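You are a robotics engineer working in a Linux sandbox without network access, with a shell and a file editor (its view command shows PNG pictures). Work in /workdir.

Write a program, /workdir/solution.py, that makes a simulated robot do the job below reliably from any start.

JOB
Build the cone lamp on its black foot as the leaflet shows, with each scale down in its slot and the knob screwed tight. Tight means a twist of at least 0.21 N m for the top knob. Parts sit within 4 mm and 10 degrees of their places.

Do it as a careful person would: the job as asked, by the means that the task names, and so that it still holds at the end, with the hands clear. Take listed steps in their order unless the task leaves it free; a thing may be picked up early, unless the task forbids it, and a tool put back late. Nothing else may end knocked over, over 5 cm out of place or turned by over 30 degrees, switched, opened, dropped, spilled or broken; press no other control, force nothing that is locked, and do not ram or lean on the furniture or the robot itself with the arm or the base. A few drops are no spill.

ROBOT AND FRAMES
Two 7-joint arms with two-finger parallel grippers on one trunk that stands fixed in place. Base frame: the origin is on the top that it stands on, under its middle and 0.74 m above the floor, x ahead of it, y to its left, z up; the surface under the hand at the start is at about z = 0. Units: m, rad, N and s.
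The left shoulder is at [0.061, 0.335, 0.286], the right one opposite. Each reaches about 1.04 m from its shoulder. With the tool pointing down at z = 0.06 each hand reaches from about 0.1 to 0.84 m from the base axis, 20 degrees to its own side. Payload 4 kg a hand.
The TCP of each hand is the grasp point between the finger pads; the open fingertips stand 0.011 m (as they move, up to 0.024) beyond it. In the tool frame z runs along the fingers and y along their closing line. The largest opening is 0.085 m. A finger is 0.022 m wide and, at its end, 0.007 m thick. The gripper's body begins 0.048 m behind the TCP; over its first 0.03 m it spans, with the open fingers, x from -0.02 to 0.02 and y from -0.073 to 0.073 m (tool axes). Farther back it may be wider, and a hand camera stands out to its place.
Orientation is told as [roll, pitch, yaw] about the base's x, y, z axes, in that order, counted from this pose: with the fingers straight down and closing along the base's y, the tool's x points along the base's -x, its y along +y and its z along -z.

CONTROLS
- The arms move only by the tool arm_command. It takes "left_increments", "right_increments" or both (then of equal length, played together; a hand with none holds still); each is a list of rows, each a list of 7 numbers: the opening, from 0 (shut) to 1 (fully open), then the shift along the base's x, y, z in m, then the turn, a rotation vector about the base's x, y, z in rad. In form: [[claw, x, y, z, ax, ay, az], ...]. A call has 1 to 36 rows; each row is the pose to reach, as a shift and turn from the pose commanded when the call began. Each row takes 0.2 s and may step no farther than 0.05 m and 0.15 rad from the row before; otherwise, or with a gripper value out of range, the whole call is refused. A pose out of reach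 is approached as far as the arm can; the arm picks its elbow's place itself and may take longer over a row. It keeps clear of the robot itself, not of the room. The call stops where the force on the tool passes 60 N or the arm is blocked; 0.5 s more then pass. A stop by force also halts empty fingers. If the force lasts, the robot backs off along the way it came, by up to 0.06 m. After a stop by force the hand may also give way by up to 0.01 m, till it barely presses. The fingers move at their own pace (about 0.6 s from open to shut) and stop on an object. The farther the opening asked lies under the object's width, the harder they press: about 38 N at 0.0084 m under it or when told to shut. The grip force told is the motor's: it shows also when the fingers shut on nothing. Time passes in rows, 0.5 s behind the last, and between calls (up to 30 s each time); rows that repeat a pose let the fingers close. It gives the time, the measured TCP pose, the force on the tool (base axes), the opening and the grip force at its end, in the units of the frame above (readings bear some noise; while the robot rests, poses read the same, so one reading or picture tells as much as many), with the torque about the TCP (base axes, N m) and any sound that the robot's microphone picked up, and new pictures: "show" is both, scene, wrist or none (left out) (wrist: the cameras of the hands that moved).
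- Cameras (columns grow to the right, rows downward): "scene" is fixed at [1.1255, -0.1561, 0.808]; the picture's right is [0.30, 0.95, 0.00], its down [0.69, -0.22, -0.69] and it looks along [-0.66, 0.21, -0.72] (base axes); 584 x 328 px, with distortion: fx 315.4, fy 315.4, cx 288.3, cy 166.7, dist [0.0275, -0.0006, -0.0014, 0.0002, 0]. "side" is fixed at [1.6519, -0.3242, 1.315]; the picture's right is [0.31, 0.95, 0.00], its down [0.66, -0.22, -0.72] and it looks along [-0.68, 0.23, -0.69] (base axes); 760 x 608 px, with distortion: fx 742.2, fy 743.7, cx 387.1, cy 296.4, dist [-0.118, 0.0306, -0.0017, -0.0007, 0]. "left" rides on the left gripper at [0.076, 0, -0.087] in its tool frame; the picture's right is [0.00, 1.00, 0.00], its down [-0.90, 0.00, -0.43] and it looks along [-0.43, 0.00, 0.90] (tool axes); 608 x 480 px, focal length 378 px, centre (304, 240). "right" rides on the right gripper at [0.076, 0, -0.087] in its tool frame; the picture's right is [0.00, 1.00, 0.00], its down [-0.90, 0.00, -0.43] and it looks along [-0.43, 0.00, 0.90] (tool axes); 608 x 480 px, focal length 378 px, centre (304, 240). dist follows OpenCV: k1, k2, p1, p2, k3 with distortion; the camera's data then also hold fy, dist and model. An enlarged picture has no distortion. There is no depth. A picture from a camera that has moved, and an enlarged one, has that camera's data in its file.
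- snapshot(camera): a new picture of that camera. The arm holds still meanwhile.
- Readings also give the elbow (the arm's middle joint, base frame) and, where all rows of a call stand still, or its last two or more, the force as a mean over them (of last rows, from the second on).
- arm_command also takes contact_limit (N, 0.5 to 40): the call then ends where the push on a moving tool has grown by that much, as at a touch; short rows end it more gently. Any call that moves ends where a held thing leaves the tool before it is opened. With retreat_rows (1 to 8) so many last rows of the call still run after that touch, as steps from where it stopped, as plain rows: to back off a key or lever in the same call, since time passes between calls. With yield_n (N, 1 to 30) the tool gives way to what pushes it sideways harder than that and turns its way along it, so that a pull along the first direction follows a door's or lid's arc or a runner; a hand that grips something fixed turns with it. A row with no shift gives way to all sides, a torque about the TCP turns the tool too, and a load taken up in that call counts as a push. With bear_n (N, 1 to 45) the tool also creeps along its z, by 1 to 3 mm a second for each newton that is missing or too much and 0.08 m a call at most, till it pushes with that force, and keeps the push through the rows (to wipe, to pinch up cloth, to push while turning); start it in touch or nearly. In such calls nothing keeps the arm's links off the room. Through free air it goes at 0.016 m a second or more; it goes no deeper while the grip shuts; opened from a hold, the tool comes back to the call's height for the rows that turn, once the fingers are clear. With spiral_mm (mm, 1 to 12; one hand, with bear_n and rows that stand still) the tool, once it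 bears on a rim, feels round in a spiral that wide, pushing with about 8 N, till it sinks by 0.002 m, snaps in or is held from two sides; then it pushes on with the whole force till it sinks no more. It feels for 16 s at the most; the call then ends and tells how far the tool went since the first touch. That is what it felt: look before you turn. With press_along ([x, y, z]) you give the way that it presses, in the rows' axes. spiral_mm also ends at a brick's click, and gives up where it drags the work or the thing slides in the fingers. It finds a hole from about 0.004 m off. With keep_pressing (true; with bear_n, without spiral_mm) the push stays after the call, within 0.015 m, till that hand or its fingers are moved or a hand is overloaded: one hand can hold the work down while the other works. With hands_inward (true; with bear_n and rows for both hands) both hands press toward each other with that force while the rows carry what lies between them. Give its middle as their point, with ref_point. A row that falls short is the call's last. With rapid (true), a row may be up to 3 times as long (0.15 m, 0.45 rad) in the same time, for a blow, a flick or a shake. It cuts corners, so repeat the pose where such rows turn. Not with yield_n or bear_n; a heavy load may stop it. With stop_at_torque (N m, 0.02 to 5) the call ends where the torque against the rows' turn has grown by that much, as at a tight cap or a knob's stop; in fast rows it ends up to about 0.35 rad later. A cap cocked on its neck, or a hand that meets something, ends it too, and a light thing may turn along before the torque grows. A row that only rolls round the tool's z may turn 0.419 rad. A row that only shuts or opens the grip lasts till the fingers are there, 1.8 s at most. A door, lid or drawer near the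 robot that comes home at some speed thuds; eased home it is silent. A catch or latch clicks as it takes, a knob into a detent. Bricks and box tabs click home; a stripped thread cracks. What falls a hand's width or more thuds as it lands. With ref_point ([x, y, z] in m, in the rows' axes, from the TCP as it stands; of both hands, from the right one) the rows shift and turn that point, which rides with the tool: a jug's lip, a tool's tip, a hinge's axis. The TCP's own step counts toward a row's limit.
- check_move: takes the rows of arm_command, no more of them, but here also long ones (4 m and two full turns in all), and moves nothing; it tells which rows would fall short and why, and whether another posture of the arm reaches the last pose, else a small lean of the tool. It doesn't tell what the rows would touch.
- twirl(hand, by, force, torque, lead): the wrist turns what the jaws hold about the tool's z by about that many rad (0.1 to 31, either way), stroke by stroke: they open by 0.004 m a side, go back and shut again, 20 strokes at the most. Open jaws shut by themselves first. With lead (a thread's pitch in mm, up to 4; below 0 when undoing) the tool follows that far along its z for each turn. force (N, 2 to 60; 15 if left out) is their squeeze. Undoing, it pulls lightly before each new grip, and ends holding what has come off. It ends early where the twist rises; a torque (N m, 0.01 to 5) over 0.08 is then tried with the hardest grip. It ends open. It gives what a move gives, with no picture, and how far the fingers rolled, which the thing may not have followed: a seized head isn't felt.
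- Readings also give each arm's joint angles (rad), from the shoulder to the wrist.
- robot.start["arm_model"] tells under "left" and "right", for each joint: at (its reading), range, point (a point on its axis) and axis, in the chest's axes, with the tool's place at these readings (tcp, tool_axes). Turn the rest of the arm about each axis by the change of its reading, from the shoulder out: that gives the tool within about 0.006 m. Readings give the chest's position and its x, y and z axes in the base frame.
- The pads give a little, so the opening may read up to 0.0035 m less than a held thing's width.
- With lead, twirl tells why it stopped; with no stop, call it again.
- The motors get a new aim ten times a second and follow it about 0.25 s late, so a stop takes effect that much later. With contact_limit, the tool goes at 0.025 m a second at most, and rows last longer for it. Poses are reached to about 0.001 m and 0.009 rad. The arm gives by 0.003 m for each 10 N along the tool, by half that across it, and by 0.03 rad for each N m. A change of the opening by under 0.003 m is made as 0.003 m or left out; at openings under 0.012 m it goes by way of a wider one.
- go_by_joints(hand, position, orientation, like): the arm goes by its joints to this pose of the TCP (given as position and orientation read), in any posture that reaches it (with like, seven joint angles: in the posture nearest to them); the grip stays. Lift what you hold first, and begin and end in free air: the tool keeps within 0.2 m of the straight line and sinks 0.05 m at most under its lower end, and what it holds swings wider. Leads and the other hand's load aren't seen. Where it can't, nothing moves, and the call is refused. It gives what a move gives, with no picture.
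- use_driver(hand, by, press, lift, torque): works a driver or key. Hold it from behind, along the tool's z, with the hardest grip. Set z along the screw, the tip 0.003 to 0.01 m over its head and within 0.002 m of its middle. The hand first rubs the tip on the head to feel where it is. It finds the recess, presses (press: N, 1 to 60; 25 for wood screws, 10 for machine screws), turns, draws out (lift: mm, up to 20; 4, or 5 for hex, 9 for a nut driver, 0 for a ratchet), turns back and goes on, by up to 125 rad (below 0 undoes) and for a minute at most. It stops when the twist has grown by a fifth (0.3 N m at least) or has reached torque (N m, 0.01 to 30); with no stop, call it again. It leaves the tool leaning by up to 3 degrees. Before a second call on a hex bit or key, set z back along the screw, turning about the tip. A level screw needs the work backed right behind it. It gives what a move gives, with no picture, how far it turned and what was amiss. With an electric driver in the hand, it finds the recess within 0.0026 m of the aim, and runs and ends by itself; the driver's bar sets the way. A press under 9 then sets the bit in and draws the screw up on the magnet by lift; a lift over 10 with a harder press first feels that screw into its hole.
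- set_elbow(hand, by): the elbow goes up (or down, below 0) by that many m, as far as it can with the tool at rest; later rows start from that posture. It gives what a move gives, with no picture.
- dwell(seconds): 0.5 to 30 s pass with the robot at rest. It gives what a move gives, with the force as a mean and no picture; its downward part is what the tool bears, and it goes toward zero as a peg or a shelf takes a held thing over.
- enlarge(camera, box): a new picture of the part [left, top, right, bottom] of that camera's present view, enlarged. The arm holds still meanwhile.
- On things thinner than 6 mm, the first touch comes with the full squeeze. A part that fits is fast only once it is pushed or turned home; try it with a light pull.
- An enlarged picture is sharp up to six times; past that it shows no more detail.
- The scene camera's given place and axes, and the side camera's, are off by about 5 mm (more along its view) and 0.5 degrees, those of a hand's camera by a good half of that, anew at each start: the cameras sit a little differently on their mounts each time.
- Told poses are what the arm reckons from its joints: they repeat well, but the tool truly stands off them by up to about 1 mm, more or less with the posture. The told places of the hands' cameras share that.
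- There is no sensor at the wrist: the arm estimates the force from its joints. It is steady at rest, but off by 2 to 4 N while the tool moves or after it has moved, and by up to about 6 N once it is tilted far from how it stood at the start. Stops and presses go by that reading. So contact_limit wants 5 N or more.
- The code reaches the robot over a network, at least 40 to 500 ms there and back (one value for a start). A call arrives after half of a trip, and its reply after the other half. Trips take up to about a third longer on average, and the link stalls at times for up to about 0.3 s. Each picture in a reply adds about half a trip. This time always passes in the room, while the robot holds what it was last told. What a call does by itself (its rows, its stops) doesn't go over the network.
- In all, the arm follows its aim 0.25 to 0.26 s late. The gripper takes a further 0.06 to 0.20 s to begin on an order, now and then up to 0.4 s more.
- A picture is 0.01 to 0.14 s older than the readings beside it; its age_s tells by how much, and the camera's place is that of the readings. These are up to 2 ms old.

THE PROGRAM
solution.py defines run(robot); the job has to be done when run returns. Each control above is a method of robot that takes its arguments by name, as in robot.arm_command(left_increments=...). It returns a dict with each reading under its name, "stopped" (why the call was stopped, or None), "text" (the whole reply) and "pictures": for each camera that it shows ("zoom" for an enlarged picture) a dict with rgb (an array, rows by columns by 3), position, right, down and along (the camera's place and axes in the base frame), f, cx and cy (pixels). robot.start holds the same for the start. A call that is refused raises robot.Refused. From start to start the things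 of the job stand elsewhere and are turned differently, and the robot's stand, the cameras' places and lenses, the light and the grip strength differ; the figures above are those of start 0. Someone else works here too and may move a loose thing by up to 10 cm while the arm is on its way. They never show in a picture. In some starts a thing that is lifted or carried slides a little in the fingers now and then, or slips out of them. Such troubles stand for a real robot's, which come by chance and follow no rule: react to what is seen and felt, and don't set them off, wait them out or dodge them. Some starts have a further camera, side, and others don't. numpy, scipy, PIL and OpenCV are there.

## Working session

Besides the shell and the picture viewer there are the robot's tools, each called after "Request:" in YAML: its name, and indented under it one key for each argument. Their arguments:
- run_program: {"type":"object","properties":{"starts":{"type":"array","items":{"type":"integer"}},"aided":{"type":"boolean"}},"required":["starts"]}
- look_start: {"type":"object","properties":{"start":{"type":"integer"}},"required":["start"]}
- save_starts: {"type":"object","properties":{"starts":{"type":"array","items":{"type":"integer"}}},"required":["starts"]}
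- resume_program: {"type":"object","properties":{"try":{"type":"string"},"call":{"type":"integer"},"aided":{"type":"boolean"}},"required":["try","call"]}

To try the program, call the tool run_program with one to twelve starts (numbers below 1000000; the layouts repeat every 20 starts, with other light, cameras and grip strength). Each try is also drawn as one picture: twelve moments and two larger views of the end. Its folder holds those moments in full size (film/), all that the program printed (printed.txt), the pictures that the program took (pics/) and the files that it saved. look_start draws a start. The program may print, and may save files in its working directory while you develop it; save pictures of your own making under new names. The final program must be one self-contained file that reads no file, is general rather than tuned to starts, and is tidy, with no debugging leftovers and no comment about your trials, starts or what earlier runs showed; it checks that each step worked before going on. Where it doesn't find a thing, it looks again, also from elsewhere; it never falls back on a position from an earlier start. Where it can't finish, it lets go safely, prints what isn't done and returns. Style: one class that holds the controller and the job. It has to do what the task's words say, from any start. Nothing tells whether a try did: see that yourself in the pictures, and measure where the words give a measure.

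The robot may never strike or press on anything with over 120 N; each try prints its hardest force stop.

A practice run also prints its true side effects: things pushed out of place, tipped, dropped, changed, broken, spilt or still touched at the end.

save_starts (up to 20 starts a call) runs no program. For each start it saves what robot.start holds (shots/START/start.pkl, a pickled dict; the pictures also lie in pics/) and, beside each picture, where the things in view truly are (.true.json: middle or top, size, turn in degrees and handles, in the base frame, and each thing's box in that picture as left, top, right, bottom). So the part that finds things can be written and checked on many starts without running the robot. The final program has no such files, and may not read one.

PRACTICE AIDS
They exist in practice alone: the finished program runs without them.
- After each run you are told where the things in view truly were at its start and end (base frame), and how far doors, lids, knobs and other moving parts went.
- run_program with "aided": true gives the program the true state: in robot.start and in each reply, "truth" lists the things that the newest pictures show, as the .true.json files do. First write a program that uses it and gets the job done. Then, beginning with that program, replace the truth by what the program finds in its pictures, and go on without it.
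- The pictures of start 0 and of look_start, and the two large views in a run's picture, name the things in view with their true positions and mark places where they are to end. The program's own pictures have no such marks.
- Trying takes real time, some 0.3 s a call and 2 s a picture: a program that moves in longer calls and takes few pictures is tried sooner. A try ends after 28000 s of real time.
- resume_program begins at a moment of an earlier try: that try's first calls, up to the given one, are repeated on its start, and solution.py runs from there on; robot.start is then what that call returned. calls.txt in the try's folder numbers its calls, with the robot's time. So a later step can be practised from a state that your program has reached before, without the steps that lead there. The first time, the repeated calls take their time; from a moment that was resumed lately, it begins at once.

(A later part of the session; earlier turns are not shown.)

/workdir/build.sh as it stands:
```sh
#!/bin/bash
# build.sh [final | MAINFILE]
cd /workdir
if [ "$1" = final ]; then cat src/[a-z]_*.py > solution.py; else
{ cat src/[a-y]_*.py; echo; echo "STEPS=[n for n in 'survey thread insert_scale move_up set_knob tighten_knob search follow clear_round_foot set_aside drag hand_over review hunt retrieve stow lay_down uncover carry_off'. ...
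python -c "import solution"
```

```bash
cd /workdir; for k in measure_swing handiest carry_off ARM_BASE off_mat free_run '0\.045' -- ; do echo "$k: $(grep -c -- "$k" src/*.py | tr '\n' ' ')"; done; grep -n -- '-75' src/*.py; wc -l src/*.py
```

```text
measure_swing: src/a_geom.py:0 src/b_models.py:0 src/c_vision.py:0 src/d_arm.py:0 src/e_job.py:2 src/z_run.py:0 
handiest: src/a_geom.py:0 src/b_models.py:0 src/c_vision.py:0 src/d_arm.py:0 src/e_job.py:6 src/z_run.py:0 
carry_off: src/a_geom.py:0 src/b_models.py:0 src/c_vision.py:0 src/d_arm.py:0 src/e_job.py:2 src/z_run.py:0 
ARM_BASE: src/a_geom.py:0 src/b_models.py:1 src/c_vision.py:0 src/d_arm.py:0 src/e_job.py:1 src/z_run.py:0 
off_mat: src/a_geom.py:0 src/b_models.py:0 src/c_vision.py:0 src/d_arm.py:0 src/e_job.py:3 src/z_run.py:0 
free_run: src/a_geom.py:0 src/b_models.py:1 src/c_vision.py:0 src/d_arm.py:0 src/e_job.py:1 src/z_run.py:0 
0\.045: src/a_geom.py:0 src/b_models.py:0 src/c_vision.py:0 src/d_arm.py:0 src/e_job.py:3 src/z_run.py:0 
--: src/a_geom.py:2 src/b_models.py:2 src/c_vision.py:1 src/d_arm.py:1 src/e_job.py:6 src/z_run.py:0 
src/b_models.py:174:                steep_grips=head_grips(np.arange(-75, 21, 5)), leaf_grips=leaf_grips(grid),
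   176 src/a_geom.py
   236 src/b_models.py
   294 src/c_vision.py
    74 src/d_arm.py
  1084 src/e_job.py
     5 src/z_run.py
  1869 total
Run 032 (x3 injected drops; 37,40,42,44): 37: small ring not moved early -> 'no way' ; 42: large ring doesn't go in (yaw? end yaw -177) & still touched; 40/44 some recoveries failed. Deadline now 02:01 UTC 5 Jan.
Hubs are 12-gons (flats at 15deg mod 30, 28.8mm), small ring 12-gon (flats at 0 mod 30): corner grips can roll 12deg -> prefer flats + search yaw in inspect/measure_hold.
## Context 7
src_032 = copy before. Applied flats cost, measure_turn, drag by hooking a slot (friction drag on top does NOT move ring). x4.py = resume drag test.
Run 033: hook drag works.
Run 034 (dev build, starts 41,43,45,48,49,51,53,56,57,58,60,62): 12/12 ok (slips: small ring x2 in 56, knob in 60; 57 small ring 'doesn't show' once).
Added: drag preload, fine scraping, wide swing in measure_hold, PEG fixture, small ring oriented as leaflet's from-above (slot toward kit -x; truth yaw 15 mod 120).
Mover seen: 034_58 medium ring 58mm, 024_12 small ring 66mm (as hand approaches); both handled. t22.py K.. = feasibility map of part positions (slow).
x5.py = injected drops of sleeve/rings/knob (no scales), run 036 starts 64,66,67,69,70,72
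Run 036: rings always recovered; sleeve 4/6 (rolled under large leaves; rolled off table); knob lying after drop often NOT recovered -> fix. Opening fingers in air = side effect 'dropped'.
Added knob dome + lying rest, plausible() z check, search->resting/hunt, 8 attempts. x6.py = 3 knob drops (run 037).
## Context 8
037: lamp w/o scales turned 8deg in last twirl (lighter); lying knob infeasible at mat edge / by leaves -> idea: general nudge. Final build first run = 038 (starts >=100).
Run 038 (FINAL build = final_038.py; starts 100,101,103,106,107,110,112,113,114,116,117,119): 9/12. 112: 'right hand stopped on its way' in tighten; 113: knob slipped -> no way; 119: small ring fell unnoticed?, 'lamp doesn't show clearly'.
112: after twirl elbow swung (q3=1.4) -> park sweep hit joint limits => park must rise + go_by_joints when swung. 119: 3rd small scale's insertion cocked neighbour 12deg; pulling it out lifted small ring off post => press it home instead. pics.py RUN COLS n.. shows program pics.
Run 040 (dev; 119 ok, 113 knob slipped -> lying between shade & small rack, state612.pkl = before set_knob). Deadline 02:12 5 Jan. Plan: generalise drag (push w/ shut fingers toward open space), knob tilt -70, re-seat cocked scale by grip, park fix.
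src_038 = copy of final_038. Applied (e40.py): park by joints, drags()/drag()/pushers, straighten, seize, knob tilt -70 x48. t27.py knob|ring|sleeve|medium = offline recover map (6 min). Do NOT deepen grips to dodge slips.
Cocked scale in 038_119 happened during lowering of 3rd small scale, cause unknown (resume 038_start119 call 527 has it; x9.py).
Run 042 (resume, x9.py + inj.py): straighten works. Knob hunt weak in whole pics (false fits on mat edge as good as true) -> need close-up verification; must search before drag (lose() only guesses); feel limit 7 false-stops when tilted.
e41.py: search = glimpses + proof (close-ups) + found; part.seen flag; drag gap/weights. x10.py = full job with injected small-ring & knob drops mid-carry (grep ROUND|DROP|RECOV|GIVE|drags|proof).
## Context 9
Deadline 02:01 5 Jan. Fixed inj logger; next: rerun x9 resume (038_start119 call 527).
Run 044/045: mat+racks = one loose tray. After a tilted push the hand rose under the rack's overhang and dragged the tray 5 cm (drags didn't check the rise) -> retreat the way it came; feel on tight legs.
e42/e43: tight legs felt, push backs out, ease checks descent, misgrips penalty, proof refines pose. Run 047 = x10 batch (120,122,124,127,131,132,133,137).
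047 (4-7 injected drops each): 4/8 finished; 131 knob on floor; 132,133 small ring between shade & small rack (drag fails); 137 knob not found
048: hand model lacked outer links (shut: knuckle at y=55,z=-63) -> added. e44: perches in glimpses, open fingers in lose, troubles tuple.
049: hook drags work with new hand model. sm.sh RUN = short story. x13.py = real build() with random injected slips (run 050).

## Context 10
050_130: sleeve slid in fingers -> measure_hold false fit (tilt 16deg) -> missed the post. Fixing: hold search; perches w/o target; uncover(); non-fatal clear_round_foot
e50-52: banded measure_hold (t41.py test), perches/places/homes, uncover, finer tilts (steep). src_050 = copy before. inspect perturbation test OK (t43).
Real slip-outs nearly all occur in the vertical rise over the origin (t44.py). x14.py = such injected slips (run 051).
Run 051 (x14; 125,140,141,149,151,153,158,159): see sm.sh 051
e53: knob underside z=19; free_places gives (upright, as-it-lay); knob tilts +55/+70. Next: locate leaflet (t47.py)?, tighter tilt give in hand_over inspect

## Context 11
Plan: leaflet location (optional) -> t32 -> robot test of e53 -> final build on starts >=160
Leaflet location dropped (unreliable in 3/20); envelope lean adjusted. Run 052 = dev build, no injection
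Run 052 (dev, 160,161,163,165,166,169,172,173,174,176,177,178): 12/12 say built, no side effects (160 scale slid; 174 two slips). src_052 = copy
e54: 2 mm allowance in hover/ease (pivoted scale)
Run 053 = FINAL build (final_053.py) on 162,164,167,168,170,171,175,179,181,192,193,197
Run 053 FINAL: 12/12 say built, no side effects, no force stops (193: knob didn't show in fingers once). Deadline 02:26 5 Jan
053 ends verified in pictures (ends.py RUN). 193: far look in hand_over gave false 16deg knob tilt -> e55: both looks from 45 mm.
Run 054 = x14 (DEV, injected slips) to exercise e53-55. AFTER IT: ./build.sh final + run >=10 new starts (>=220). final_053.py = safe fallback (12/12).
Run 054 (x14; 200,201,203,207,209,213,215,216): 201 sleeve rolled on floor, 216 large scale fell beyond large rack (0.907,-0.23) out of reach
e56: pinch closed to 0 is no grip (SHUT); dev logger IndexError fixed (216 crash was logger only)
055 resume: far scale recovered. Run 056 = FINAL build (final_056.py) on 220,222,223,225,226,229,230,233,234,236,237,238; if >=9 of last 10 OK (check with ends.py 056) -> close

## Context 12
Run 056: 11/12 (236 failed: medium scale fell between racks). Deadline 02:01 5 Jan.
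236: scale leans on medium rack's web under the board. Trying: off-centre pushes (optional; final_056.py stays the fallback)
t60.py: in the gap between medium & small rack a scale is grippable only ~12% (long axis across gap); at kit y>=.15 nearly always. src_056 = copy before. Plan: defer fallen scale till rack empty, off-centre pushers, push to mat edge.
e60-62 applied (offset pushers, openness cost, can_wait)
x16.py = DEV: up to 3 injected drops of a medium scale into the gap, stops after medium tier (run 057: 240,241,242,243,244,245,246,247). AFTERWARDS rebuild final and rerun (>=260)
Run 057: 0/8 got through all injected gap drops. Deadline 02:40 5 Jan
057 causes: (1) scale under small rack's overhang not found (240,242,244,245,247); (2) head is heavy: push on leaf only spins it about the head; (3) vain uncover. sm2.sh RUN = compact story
t64/t65.py = offline benchmark of tumbled() on 48 recorded searches (true weight/best false weight)
e63: colour term likeness() in tumbled (has os.environ knobs K,B,W -> REMOVE)
e64: env knobs removed; slides()/drags()/best_drag() w/ swivel; glimpses also round origin. t66.py = offline drag chains
e65: straight pushes in lanes with swivels() mini-sim replace arcs
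strain: azimuth limit 1.38 for out .4-.5 (check_move OK to 1.44)

## Context 13
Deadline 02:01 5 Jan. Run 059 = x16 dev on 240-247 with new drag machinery
Run 059: 6/8 got through all injected gap drops (243, 245 failed). src_059 = copy
059 findings: (a) pinched leaf swings 10-45deg -> hand_over needs swing search (t72.py); (b) 243: scale by left arm base: grip ok but no room for taker -> carry off + lay_down; arm bases should be obstacles; best_drag must count room
e70 applied (measure_swing, handiest, carry_off, ARM_BASE)
x18.py = DEV many injected high drops of outer-row/small scales (run 060: 248-255). AFTERWARDS rebuild final, run >=260
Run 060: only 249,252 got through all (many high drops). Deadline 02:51
060 bugs: turn shortfall undetected in move -> Refused loop; look poses too near own base (self-collision at 58mm from axis); branch flip before grasp; hanging scale lean 51 at nearest outer medium slot infeasible (t76.py)
e71/e72 applied: move turn check, base radius, re-park if flipped, steep grips to -75, off-mat drags. t78.py N left|right|small|gap = offline recover stats
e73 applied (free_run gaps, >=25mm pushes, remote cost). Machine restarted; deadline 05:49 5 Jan
x19.py = DEV injected drops at natural heights (run 061: 255,256,258,259,180,182,183,184). AFTERWARDS rebuild final, run >=260
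```

```bash
cd /workdir; ./build.sh final && wc -l solution.py; diff -r src src_061 && echo same; cat src/a_geom.py src/b_models.py
```

```text
1869 solution.py
same
"""Builds the cone lamp: sleeve, three rings with their scales, and the knob.

Poses are 4 x 4 matrices in the base frame. Things are found by fitting the edges of their
models to the hand cameras' pictures, on the table as well as in the fingers.
"""
import contextlib
import itertools
from functools import partial
from types import SimpleNamespace as Record

import cv2
import numpy as np
from numpy.linalg import inv, norm
from scipy.optimize import least_squares, linear_sum_assignment
from scipy.spatial import cKDTree
from scipy.spatial.transform import Rotation

MM, DEG = 1e-3, np.pi / 180
HANDS = ("left", "right")
NO_FACES = np.zeros((0, 3, 3))


# ---------------------------------------------------------------- poses

def length(v):
    return np.sqrt(np.einsum("...i,...i", v, v))


def unit(v):
    return v / np.maximum(length(v), 1e-12)[..., None]


def wrap(angle):
    return (angle + np.pi) % (2 * np.pi) - np.pi


def pose(x=0.0, y=0.0, z=0.0, rx=0.0, ry=0.0, rz=0.0):
    """A shift and a rotation vector as a matrix; arrays give a stack of matrices."""
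    six = np.stack(np.broadcast_arrays(x, y, z, rx, ry, rz), -1).astype(float)
    flat = six.reshape(-1, 6)
    poses = np.tile(np.eye(4), (len(flat), 1, 1))
    poses[:, :3, :3] = Rotation.from_rotvec(flat[:, 3:]).as_matrix()
    poses[:, :3, 3] = flat[:, :3]
    return poses.reshape(six.shape[:-1] + (4, 4))


def twist(T):
    """The shift and the rotation vector of a pose."""
    return np.concatenate([T[..., :3, 3], Rotation.from_matrix(T[..., :3, :3]).as_rotvec()], -1)


def carry(T, points):
    return np.asarray(points) @ np.swapaxes(T[..., :3, :3], -1, -2) + T[..., None, :3, 3]


def heading(T):
    return np.arctan2(T[..., 1, 0], T[..., 0, 0])


def lean(T):
    return np.arccos(np.clip(T[..., 2, 2], -1, 1))


def spread(**ranges):
    """All poses on a grid; each coordinate is given as (reach either way, step)."""
    axes = [np.arange(-round(reach / step), round(reach / step) + 1) * step for reach, step in ranges.values()]
    return pose(**{name: grid.ravel() for name, grid in zip(ranges, np.meshgrid(*axes))})


def any_way(chance, count):
    return pose(0, 0, 0, *Rotation.from_quat(chance.normal(size=(count, 4))).as_rotvec().T)


def tool(yaw=0.0, tilt=0.0):
    """Fingers down, the camera behind them as seen along yaw; a tilt points them along yaw."""
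    return pose(rz=yaw) @ pose(ry=np.pi - tilt)


# ---------------------------------------------------------------- shapes

def skin(grid, tone=0):
    """Edge samples, triangles and surface points of a sheet given as a grid of vertices in mm.

    An edge sample holds its point, its tangent, the normals of the faces beside it (zero where
    the edge is sharp, and so seen from all sides) and the tone: 1 if darker on its left, -1 if
    lighter, 0 if that depends on the light.
    """
    grid = np.asarray(grid, float) * MM
    a, b, c, d = grid[:-1, :-1], grid[:-1, 1:], grid[1:, 1:], grid[1:, :-1]
    normals = unit(np.cross(c - a, d - b))
    edges = []
    for G, N in ((grid, normals), (grid.swapaxes(0, 1), normals.swapaxes(0, 1))):
        closed = len(G) > 2 and np.allclose(G[0], G[-1])
        N = np.pad(N, ((1, 1), (0, 0), (0, 0)), "wrap" if closed else "constant")
        for i, j in np.ndindex(len(G) - closed, G.shape[1] - 1):
            step, sides = G[i, j + 1] - G[i, j], np.r_[N[i, j], N[i + 1, j]]
            bend = sides[:3] @ sides[3:]
            count = int(norm(step) / (3 * MM) + 0.9) * (bend < 0.9999)
            edges += [np.r_[G[i, j] + step * (k + 0.5) / count, unit(step), sides * (bend > 0.6), tone]
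                      for k in range(count)]
    faces = np.concatenate([np.stack(corners, 2).reshape(-1, 3, 3) for corners in ((a, b, c), (a, c, d))])
    faces = faces[norm(np.cross(faces[:, 1] - faces[:, 0], faces[:, 2] - faces[:, 0]), axis=1) > 1e-10]
    down, across = (np.linspace(0, G.shape[0] - 1, int(norm(np.diff(G, axis=0), axis=2).max() / (2.5 * MM) + 1)
                                * (G.shape[0] - 1) + 1) for G in (grid, grid.swapaxes(0, 1)))
    cloud = cv2.remap(grid.astype(np.float32), *np.meshgrid(across.astype(np.float32), down.astype(np.float32)),
                      cv2.INTER_LINEAR, borderMode=cv2.BORDER_REPLICATE).reshape(-1, 3)
    return Record(edges=np.array(edges).reshape(-1, 13), faces=faces, cloud=cloud)


def outline(corners, tone):
    """A flat mark such as the mouth of a hole, counter-clockwise as seen from outside."""
    corners = np.asarray(corners, float) * MM
    edges = []
    for a, b in zip(corners[:-1], corners[1:]):
        count = int(norm(b - a) / (2 * MM) + 0.9)
        edges += [np.r_[a + (b - a) * (k + 1) / (count + 1), unit(b - a), np.zeros(6), tone] for k in range(count)]
    return Record(edges=np.array(edges), faces=NO_FACES, cloud=np.zeros((0, 3)))


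def polygon(radius, z, sides=32):
    """Corners round the z axis; the radius is that of the flats, one of which faces x."""
    angles = (np.arange(sides + 1) + 0.5) * 2 * np.pi / sides
    corner = radius / np.cos(np.pi / sides) if sides < 12 else radius * (1 + 3.3 / sides ** 2)
    return np.c_[corner * np.cos(angles), corner * np.sin(angles), np.full(sides + 1, z)]


def lathe(profile, sides=32):
    return skin([polygon(radius, z, sides) for radius, z in profile])


def oblong(x, y, z):
    return np.array([[x[i], y[j], z] for i, j in ((0, 0), (1, 0), (1, 1), (0, 1), (0, 0))], float)


def block(x, y, z):
    mid_x, mid_y = [np.mean(x)] * 2, [np.mean(y)] * 2
    return skin([oblong(mid_x, mid_y, z[0]), oblong(x, y, z[0]), oblong(x, y, z[1]), oblong(mid_x, mid_y, z[1])])


def plain(shape):
    """A shape that is in the way but whose edges are not looked for."""
    return Record(edges=shape.edges[:0], faces=shape.faces, cloud=shape.cloud)


def moved(T, shape):
    turned = (shape.edges[:, 3:12].reshape(-1, 3) @ T[:3, :3].T).reshape(-1, 9)
    return Record(edges=np.c_[carry(T, shape.edges[:, :3]), turned, shape.edges[:, 12]],
                  faces=carry(T, shape.faces), cloud=carry(T, shape.cloud))


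def differ(shape, A, B):
    """Whether a shape takes up other room in one pose than in another."""
    return cKDTree(carry(A, shape.cloud)).query(carry(B, shape.cloud))[0].mean() > 2 * MM


def evenly(rows, count):
    return rows[np.linspace(0, len(rows) - 1, min(len(rows), count)).astype(int)]


def thinned(rows, cell):
    return rows[np.unique(np.round(rows[:, :3] / cell), axis=0, return_index=True)[1]]


def join(*pieces, **facts):
    edges, faces, cloud = (np.concatenate([getattr(piece, name) for piece in pieces])
                           for name in ("edges", "faces", "cloud"))
    return Record(edges=edges, faces=faces, cloud=thinned(cloud.astype(float), 2.5 * MM), **facts)


def leaf(stations, camber):
    """The vertices of a cupped leaf from its middle line; each station is (outward, up, half width)."""
    x, z, half = np.array(stations, float).T
    along = unit(np.gradient(np.c_[x, z], axis=0))
    y = half[:, None] * np.linspace(-1, 1, 7)
    drop = camber * y ** 2
    return np.stack([x[:, None] + along[:, 1:] * drop, y, z[:, None] - along[:, :1] * drop], -1)


# ---------------------------------------------------------------- the hand

WIDEST, SHUT, PLAY = 85 * MM, 0.5 * MM, 11 * MM
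CAMERA = pose(0.076, 0, -0.087) @ pose(ry=-25.46 * DEG) @ pose(rz=90 * DEG)


def fingertip(opening):
    """How far the fingertips stand beyond the TCP at an opening."""
    return np.interp(opening, [0, 0.03, 0.056, 0.07, 0.085], [0.0245, 0.0238, 0.0205, 0.017, 0.011])


def finger_faces(opening):
    half, tip = opening / MM / 2, fingertip(opening) / MM
    boxes = [((-11, 11), (half, half + 7), (tip - 38, tip)), ((-13, 13), (half + 2, half + 14), (tip - 45, tip - 12)),
             ((-19, 19), (half + 4, half + 28), (-60, tip - 38))]
    return np.concatenate([block(x, side * np.array(y), z).faces for x, y, z in boxes for side in (1, -1)])


def hand_balls(opening):
    """The hand as balls in the tool frame: centre, radius and the room that each should keep."""
    half, tip = opening / MM / 2, fingertip(opening) / MM
    body, swing = 28 + 0.8 * half, 0.58 - np.arcsin((half - 5.7) / 57.5)
    outer_link = np.linspace((30.6 + 31.7 * np.cos(swing), 31.7 * np.sin(swing) - 83.5), (half + 25, tip - 51), 5)
    groups = [*(((-7, 7), [y], [z], 7, 5) for y, z in outer_link),
              ((-7.4, 0, 7.4), [half + 3.5], [tip - 3.6], 3.6, 1.5),
              ((-7.4, 0, 7.4), [half + 3.5], tip - np.array([10, 17, 25, 33]), 3.7, 3),
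              ((-6, 6), [half + 8], tip - np.array([19, 30, 40]), 7, 4),
              ((-7, 7), [half + 16], (-29, -44), 13, 6),
              ((-10, 10), (body / 5, body * 3 / 5, body), (-58, -72), 11, 7),
              ((75, 95), [12], (-90, -108), 15, 10),
              ((-42,), [14], (-95, -118), 17, 10),
              ((-18, 18), [18], [-98], 21, 10),
              ((0,), [0], (-130, -170, -210, -250), 46, 15),
              ((0,), [0], [-310], 62, 20)]
    return MM * np.unique([(x, side * y, z, radius, room) for xs, ys, zs, radius, room in groups
                           for x, y, z, side in itertools.product(xs, ys, zs, (1, -1))], axis=0)


def crowding(gaps, room):
    """A cost for the worst of some gaps that should each keep some room."""
    worst = np.maximum(1 - gaps / room, 0).max(-1, initial=0)
    return 5 * worst ** 2 + 50 * (worst > 1)


def clash(tools, opening, other_tool, other_opening):
    """For poses of one hand, a cost for coming close to the other hand."""
    ours, theirs = hand_balls(opening), hand_balls(other_opening)
    gaps = length(carry(inv(other_tool) @ tools, ours[:, :3])[:, :, None] - theirs[:, :3]) - theirs[:, 3]
    return crowding(gaps.min(-1) - ours[:, 3], 2 * ours[:, 4])


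# ---------------------------------------------------------------- the kit, in mm
# A rest is a way in which a part lies on a level surface: its pose there, and the point, the
# width and the hue of a spot on it that stands out from above. Redness is log(red / green).
# A makeshift is a kind of grip that only serves to pass a part to the other hand.

DARK, WHITE, BROWN = (-0.33, -0.33, -0.33), (0, 0, 1), (1.5, -1.7, -0.3)


def steep(*tilts):
    """Tilts of the hand, in degrees, with costs that favour an upright one."""
    return {tilt: np.sqrt(abs(tilt)) / 4 + 0.2 * (tilt > 0) for tilt in tilts}


def round_grips(width, floor, tilts, sides=24, ends=(pose(),), flat=None):
    """Ways to hold a round part by a wall whose free height begins at floor.

    A twelve-sided wall is best held by its flats, one of which faces the yaw given as flat.
    """
    tools, costs = [], []
    for (tilt, cost), yaw, end in itertools.product(tilts.items(), np.arange(sides) * 2 * np.pi / sides, ends):
        corner = np.clip(tilt / 45, -1, 1) * 7 * MM
        low = 4 * MM + (7 * MM - abs(corner)) * abs(np.sin(tilt * DEG))
        tools.append(end @ pose(z=floor * MM + low) @ tool(yaw, tilt * DEG)
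                     @ pose(-corner, 0, 4 * MM - fingertip(width * MM)))
        costs.append(cost + (flat is not None and 1.5 * abs(np.sin(6 * (yaw - flat * DEG)))))
    return Record(tools=np.array(tools), costs=np.array(costs), width=width * MM)


def hooks(holes):
    """Ways to set a corner of the shut fingertips over one of the foremost holes of a thing that is to go along x."""
    corners = [pose(x * 11 * MM, y * 7 * MM, fingertip(0), rz=np.arctan2(-y, -x)) for x in (1, -1) for y in (1, -1)]
    leans = tool(np.arange(-90, 91, 30)[:, None] * DEG, np.array([-35, -45]) * DEG).reshape(-1, 1, 4, 4)
    foremost = holes[holes[:, 0] > holes[:, 0].mean() - 1e-9]
    tools = (pose(*foremost.T)[:, None, None] @ leans @ inv(corners)).reshape(-1, 4, 4)
    return Record(hooked=True, tools=tools, clear=pose(z=0.02) @ tools, costs=np.zeros(len(tools)))


def rear(points, lane):
    return points[np.abs(points[:, 1] - lane) < 0.01, 0].min()


def pushers(points, lane):
    """Ways to set the shut fingertips just over the ground, a gap behind a thing, to push along x in a lane."""
    gap, turn, tilt = np.array(list(itertools.product(
        (0.008, 0.02), np.arange(24) * 15 * DEG, np.array([0, -8, -14, -25, 25, -45, 45, -62]) * DEG))).T
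    half = np.hypot(11 * np.cos(turn), 7 * np.sin(turn)) * MM
    tips = pose(rear(points, lane) - half - gap, lane, (3 + 11 * np.abs(np.sin(tilt))) * MM)
    tools = tips @ tool(turn, tilt) @ pose(z=-fingertip(0))
    return Record(hooked=False, tools=tools, clear=tools @ pose(z=-0.05), costs=3 - np.cos(4 * turn))


def free_run(tools, points):
    """How far the shut fingers go along x from some poses before they meet one of some points; 1 m if never."""
    balls = hand_balls(0)
    tips, radii = np.hsplit(balls[balls[:, 2] > -0.02, :4], [3])
    offsets = points - carry(tools, tips)[:, :, None]
    return np.where(length(offsets[..., 1:]) < radii, offsets[..., 0] - radii, 1).min((1, 2))


def swivels(points, lane, ways):
    """How a thing with its weight at the origin gives way to a finger in a lane: it turns rather than slides."""
    steps, turns = [pose()], pose(rz=np.array(sorted(range(-30, 31, 3), key=abs)) * DEG)
    for way in ways[1:]:
        options = (pose(x=ways[:2])[:, None] @ steps[-1] @ turns).reshape(-1, 4, 4)
        room = length(carry(options, points)[..., :2] - (rear(points, lane) + way - 9 * MM, lane)).min(1)
        steps.append(options[np.minimum(room, 8.5 * MM).argmax()])
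    return np.array(steps)


def head_grips(slants):
    """Ways to hold a scale by its head, clear of the leaf's neck and with the leaf in view."""
    back = np.interp(slants, (-60, -20, 20), (-4.3, 4.7, 9.7))
    tips = pose(-back * MM, 0, (1.8 + np.abs(slants) / 8) * MM, ry=slants * DEG)
    return Record(tools=tips @ tool(np.pi) @ pose(z=-fingertip(12 * MM)), costs=np.abs(slants) / 8, width=12 * MM)


def leaf_grips(grid):
    """Ways to hold a scale across its leaf, and ways to pinch the leaf's rim."""
    def ways(frames, slants, width, depth):
        tips = np.array(frames)[:, None, None] @ pose(ry=slants * DEG)[:, None] @ pose(rz=np.array([0, np.pi]))
        return Record(tools=tips.reshape(-1, 4, 4) @ pose(z=depth - fingertip(width)), width=width,
                      costs=np.tile(np.repeat(np.abs(np.sin(slants * DEG)), 2), len(frames)))

    grid = grid * MM
    along = unit(np.gradient(grid, axis=0))
    width, rims = 2 * grid[:, -1, 1].max(), []
    widest = grid[:, -1, 1] > width / 2 - 0.3 * MM
    x, _, z = along[widest, -1].mean(0)
    middle = pose(*(grid[widest, -1].mean(0) * (1, 0, 1)), ry=np.arctan2(-z, x))
    for row, (edge, inner) in itertools.product(range(5, 10), ((0, 1), (-1, -2))):
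        inward = unit(grid[row, inner] - grid[row, edge])
        normal = unit(np.cross(inward, along[row, inner]))
        rims.append(pose(*grid[row, edge]))
        rims[-1][:3, :3] = np.c_[np.cross(normal, inward), normal, inward]
    slants = np.arange(-45, 46, 15)
    return [ways([middle], np.r_[slants, slants + 180], width, 6 * MM), ways(rims, slants[1:-1], 3 * MM, 13 * MM)]


def makeshifts(kinds, passing):
    """Kinds of grips with costs for the room that they deny to the other hand."""
    return [Record(tools=kind.tools, width=kind.width, costs=kind.costs + np.min(
        [clash(kind.tools, kind.width + PLAY, T, passing.width + PLAY) for T in passing.tools], 0)) for kind in kinds]


def ring(name, radius, slot_radius, slot_angles, hub, grips):
    slots = pose(rz=np.array(slot_angles) * DEG) @ pose(x=slot_radius * MM, z=10 * MM)
    mouths = [outline(carry(slot, oblong((-3.2, 3.2), (-5.2, 5.2), 0) * MM) / MM, 1) for slot in slots]
    body = [plain(lathe([(0, 0), (radius, 0), (radius, 10), (0, 10)])), outline(polygon(6.2, hub, 6), 1),
            outline(polygon(radius, 10, 120), 0)]
    if hub > 10:
        body += [plain(lathe([(15, 10), (15, hub), (0, hub)])), outline(polygon(15, hub, 48), -1)]
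    return join(*body, *mouths, name=name, slots=slots, height=hub * MM, fold=len(slots), grips=grips,
                makeshifts=[], redness=(0.0, 0.55), rests=[(pose(), (0, 0, hub), 12, DARK)])


def scale(name, redness, camber, stations):
    tab = skin([oblong((0, 0), (0, 0), -9.5), oblong((-1.8, 1.8), (-3.8, 3.8), -9.5),
                oblong((-3, 3), (-5, 5), -8.3), oblong((-3, 3), (-5, 5), 0)])
    grid, grips = leaf(stations, camber), head_grips(np.arange(-20, 21, 5))
    return join(HEAD, plain(tab), skin(grid), name=name, redness=redness, rests=[], grips=grips, passing_grips=grips,
                steep_grips=head_grips(np.arange(-75, 21, 5)), leaf_grips=leaf_grips(grid),
                makeshifts=makeshifts(leaf_grips(grid), grips))


def rack(kind, rows):
    slots = np.array([pose(rz=row * np.pi) @ pose(0.016, y) for row in range(rows) for y in (-0.1, 0, 0.1)])
    board = join(plain(block((-25, 25), (-135, 135), (-10, 0))), plain(block((-6, 6), (-125, 125), (-92, -10))),
                 outline(oblong((-25, 25), (-135, 135), 0), 0), name="rack", slots=slots, kind=kind)
    return join(board, *(moved(slot, kind) for slot in slots), board=board, slots=slots, fold=rows,
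                name=f"rack of {kind.name}s", rests=[(pose(), (17.5, 0, 14), 13, DARK)])


HEAD = skin([oblong((1, 1), (0, 0), 0), oblong((-6, 9), (-6, 6), 0), oblong((-6, 9), (-6, 6), 13.3),
             oblong((-5.3, 8.3), (-5.3, 5.3), 14), oblong((1, 1), (0, 0), 14)])
FOOT = join(lathe([(55.9, 10), (55.9, 24.5), (53, 28), (45, 30), (0, 30)]),
            lathe([(6, 30), (6, 197), (4.55, 200), (0, 200)], 6),
            lathe([(2.85, 200), (2.85, 217), (2.05, 218), (0, 218)], 12), name="foot")
FOOT_RIM = join(outline(polygon(55.9, 24.5, 64), 1), name="foot", fold=0,
                rests=[(pose(z=-10 * MM), (0, 0, 24.5), 112, DARK)])
POST_TIP = join(*(outline(polygon(*size), -1) for size in ((6, 197, 6), (4.55, 200, 6), (2.05, 218, 16))))
SLEEVE = join(lathe([(0, 0), (17, 0), (17, 85), (0, 85)], 48), outline(polygon(7.5, 85), 1),
              outline(polygon(7.5, 0)[::-1], 1), name="sleeve", height=85 * MM, fold=0, redness=(-0.2, 0.35),
              grips=round_grips(34, 60, {-60: 0, -52: 0.3, -70: 0.3, 50: 1, 60: 1, -25: 1, 0: 1}, 24,
                                (pose(), pose(z=85 * MM, rx=np.pi))), makeshifts=[],
              rests=[(pose(), (0, 0, 85), 15, DARK), (pose(z=17 * MM, ry=90 * DEG), (0, 0, 42), 40, WHITE)])
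TURNING_GRIPS = round_grips(31.5, 19, {0: 0}, 16)
KNOB = join(lathe([(0, 0), (9, 0), (9, 19)]), lathe([(0, 19), (15.8, 19), (15.8, 30), (8, 34), (0, 34)], 16),
            outline(polygon(15.8, 30, 16), 0), outline(polygon(3.3, 0, 16)[::-1], 1),
            name="knob", height=34 * MM, fold=16, redness=(0.3, 1.2),
            grips=round_grips(31.5, 18, steep(0, -8, 8, -15, 15, -25, 25, -40, 40, -55, 55, -70, 70), 48),
            passing_grips=TURNING_GRIPS,
            makeshifts=makeshifts([round_grips(18, -14, steep(0, -10, 10, -20, 20), 16, [pose(rx=np.pi)])],
                                  TURNING_GRIPS),
            rests=[(pose(), (0, 0, 28), 31, BROWN), (pose(z=34 * MM, rx=np.pi), (0, 0, 24), 31, BROWN),
                   (pose(z=8.5 * MM, ry=71 * DEG), (0, 0, 25), 26, BROWN)])
RINGS = [
    ring("large ring", 56, 46, range(0, 360, 60), 40,
         round_grips(30, 15, {-35: 0, -45: 0.5, 35: 1, 0: 0.5}, flat=15)),
    ring("medium ring", 46, 36, range(30, 360, 60), 35,
         round_grips(30, 14, {0: 0.2, -25: 0, -40: 0.5, 25: 1}, flat=15)),
    ring("small ring", 29, 20, range(0, 360, 120), 10,
         round_grips(58, 1.8, steep(0, -10, 10, -20, 20, -35, 40, -48, -55, -62), 36, flat=0))]
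SCALES = [
    scale("large scale", (0.45, 1.3), 0.0071, [
        (5.5, 10.4, 5.8), (11.1, 10.2, 9.1), (16.0, 7.8, 16.2), (20.0, 3.1, 23.0), (24.4, -3.7, 28.9),
        (28.2, -11.5, 31.6), (31.2, -20.1, 33.6), (33.4, -29.0, 33.6), (35.4, -38.5, 33.1),
        (37.2, -48.0, 29.3), (38.8, -57.5, 24.4), (40.3, -67.6, 13.4), (41.5, -77.7, 1.4)]),
    scale("medium scale", (0.5, 1.3), 0.0084, [
        (5.5, 10.4, 5.7), (10.5, 10.2, 8.3), (15.1, 8.1, 11.7), (19.6, 4.9, 17.2), (25.1, 0.1, 24.6),
        (30.3, -5.8, 28.4), (34.9, -12.6, 31.1), (38.6, -20.0, 32.1), (42.1, -28.0, 32.1),
        (45.1, -36.3, 29.0), (47.5, -44.6, 24.1), (49.5, -53.6, 14.2), (51.0, -62.7, 1.1)]),
    scale("small scale", (0.0, 0.5), 0.0081, [
        (5.5, 10.4, 5.6), (9.6, 10.5, 7.8), (13.6, 9.4, 10.2), (17.6, 7.5, 15.1), (22.8, 4.4, 23.8),
        (27.9, 0.6, 28.4), (32.8, -4.0, 31.7), (37.3, -9.0, 32.7), (41.6, -14.7, 32.8),
        (45.5, -20.6, 30.1), (49.1, -26.8, 26.2), (52.3, -33.6, 17.2), (55.0, -40.6, 2.4)])]
RACKS = [rack(kind, rows) for kind, rows in zip(SCALES, (2, 2, 1))]
LEAFLET = join(plain(skin([[(x, y, z) for x in (-265, 340)] for y, z in ((-185, 0), (-300, 295), (-335, 295))])),
               name="leaflet")
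PEG = join(plain(block((-79, -74), (113, 118), (10, 24))), name="peg on the mat")
ARM_BASE = join(plain(lathe([(50, 0), (50, 230), (66, 240), (66, 335), (0, 350)], 12)), name="base of an arm")
SHADE = join(plain(lathe([(56, 47), (88, 47), (88, 120), (75, 160), (29, 213)])), name="finished shade")
MAT_TOP, RACK_TOP, FOOT_TOP, HEX_TOP, POST_TOP = 10 * MM, 101.7 * MM, 30.3 * MM, 200 * MM, 218 * MM
THREAD_TOP, TAB = 205.5 * MM, 9.5 * MM
```

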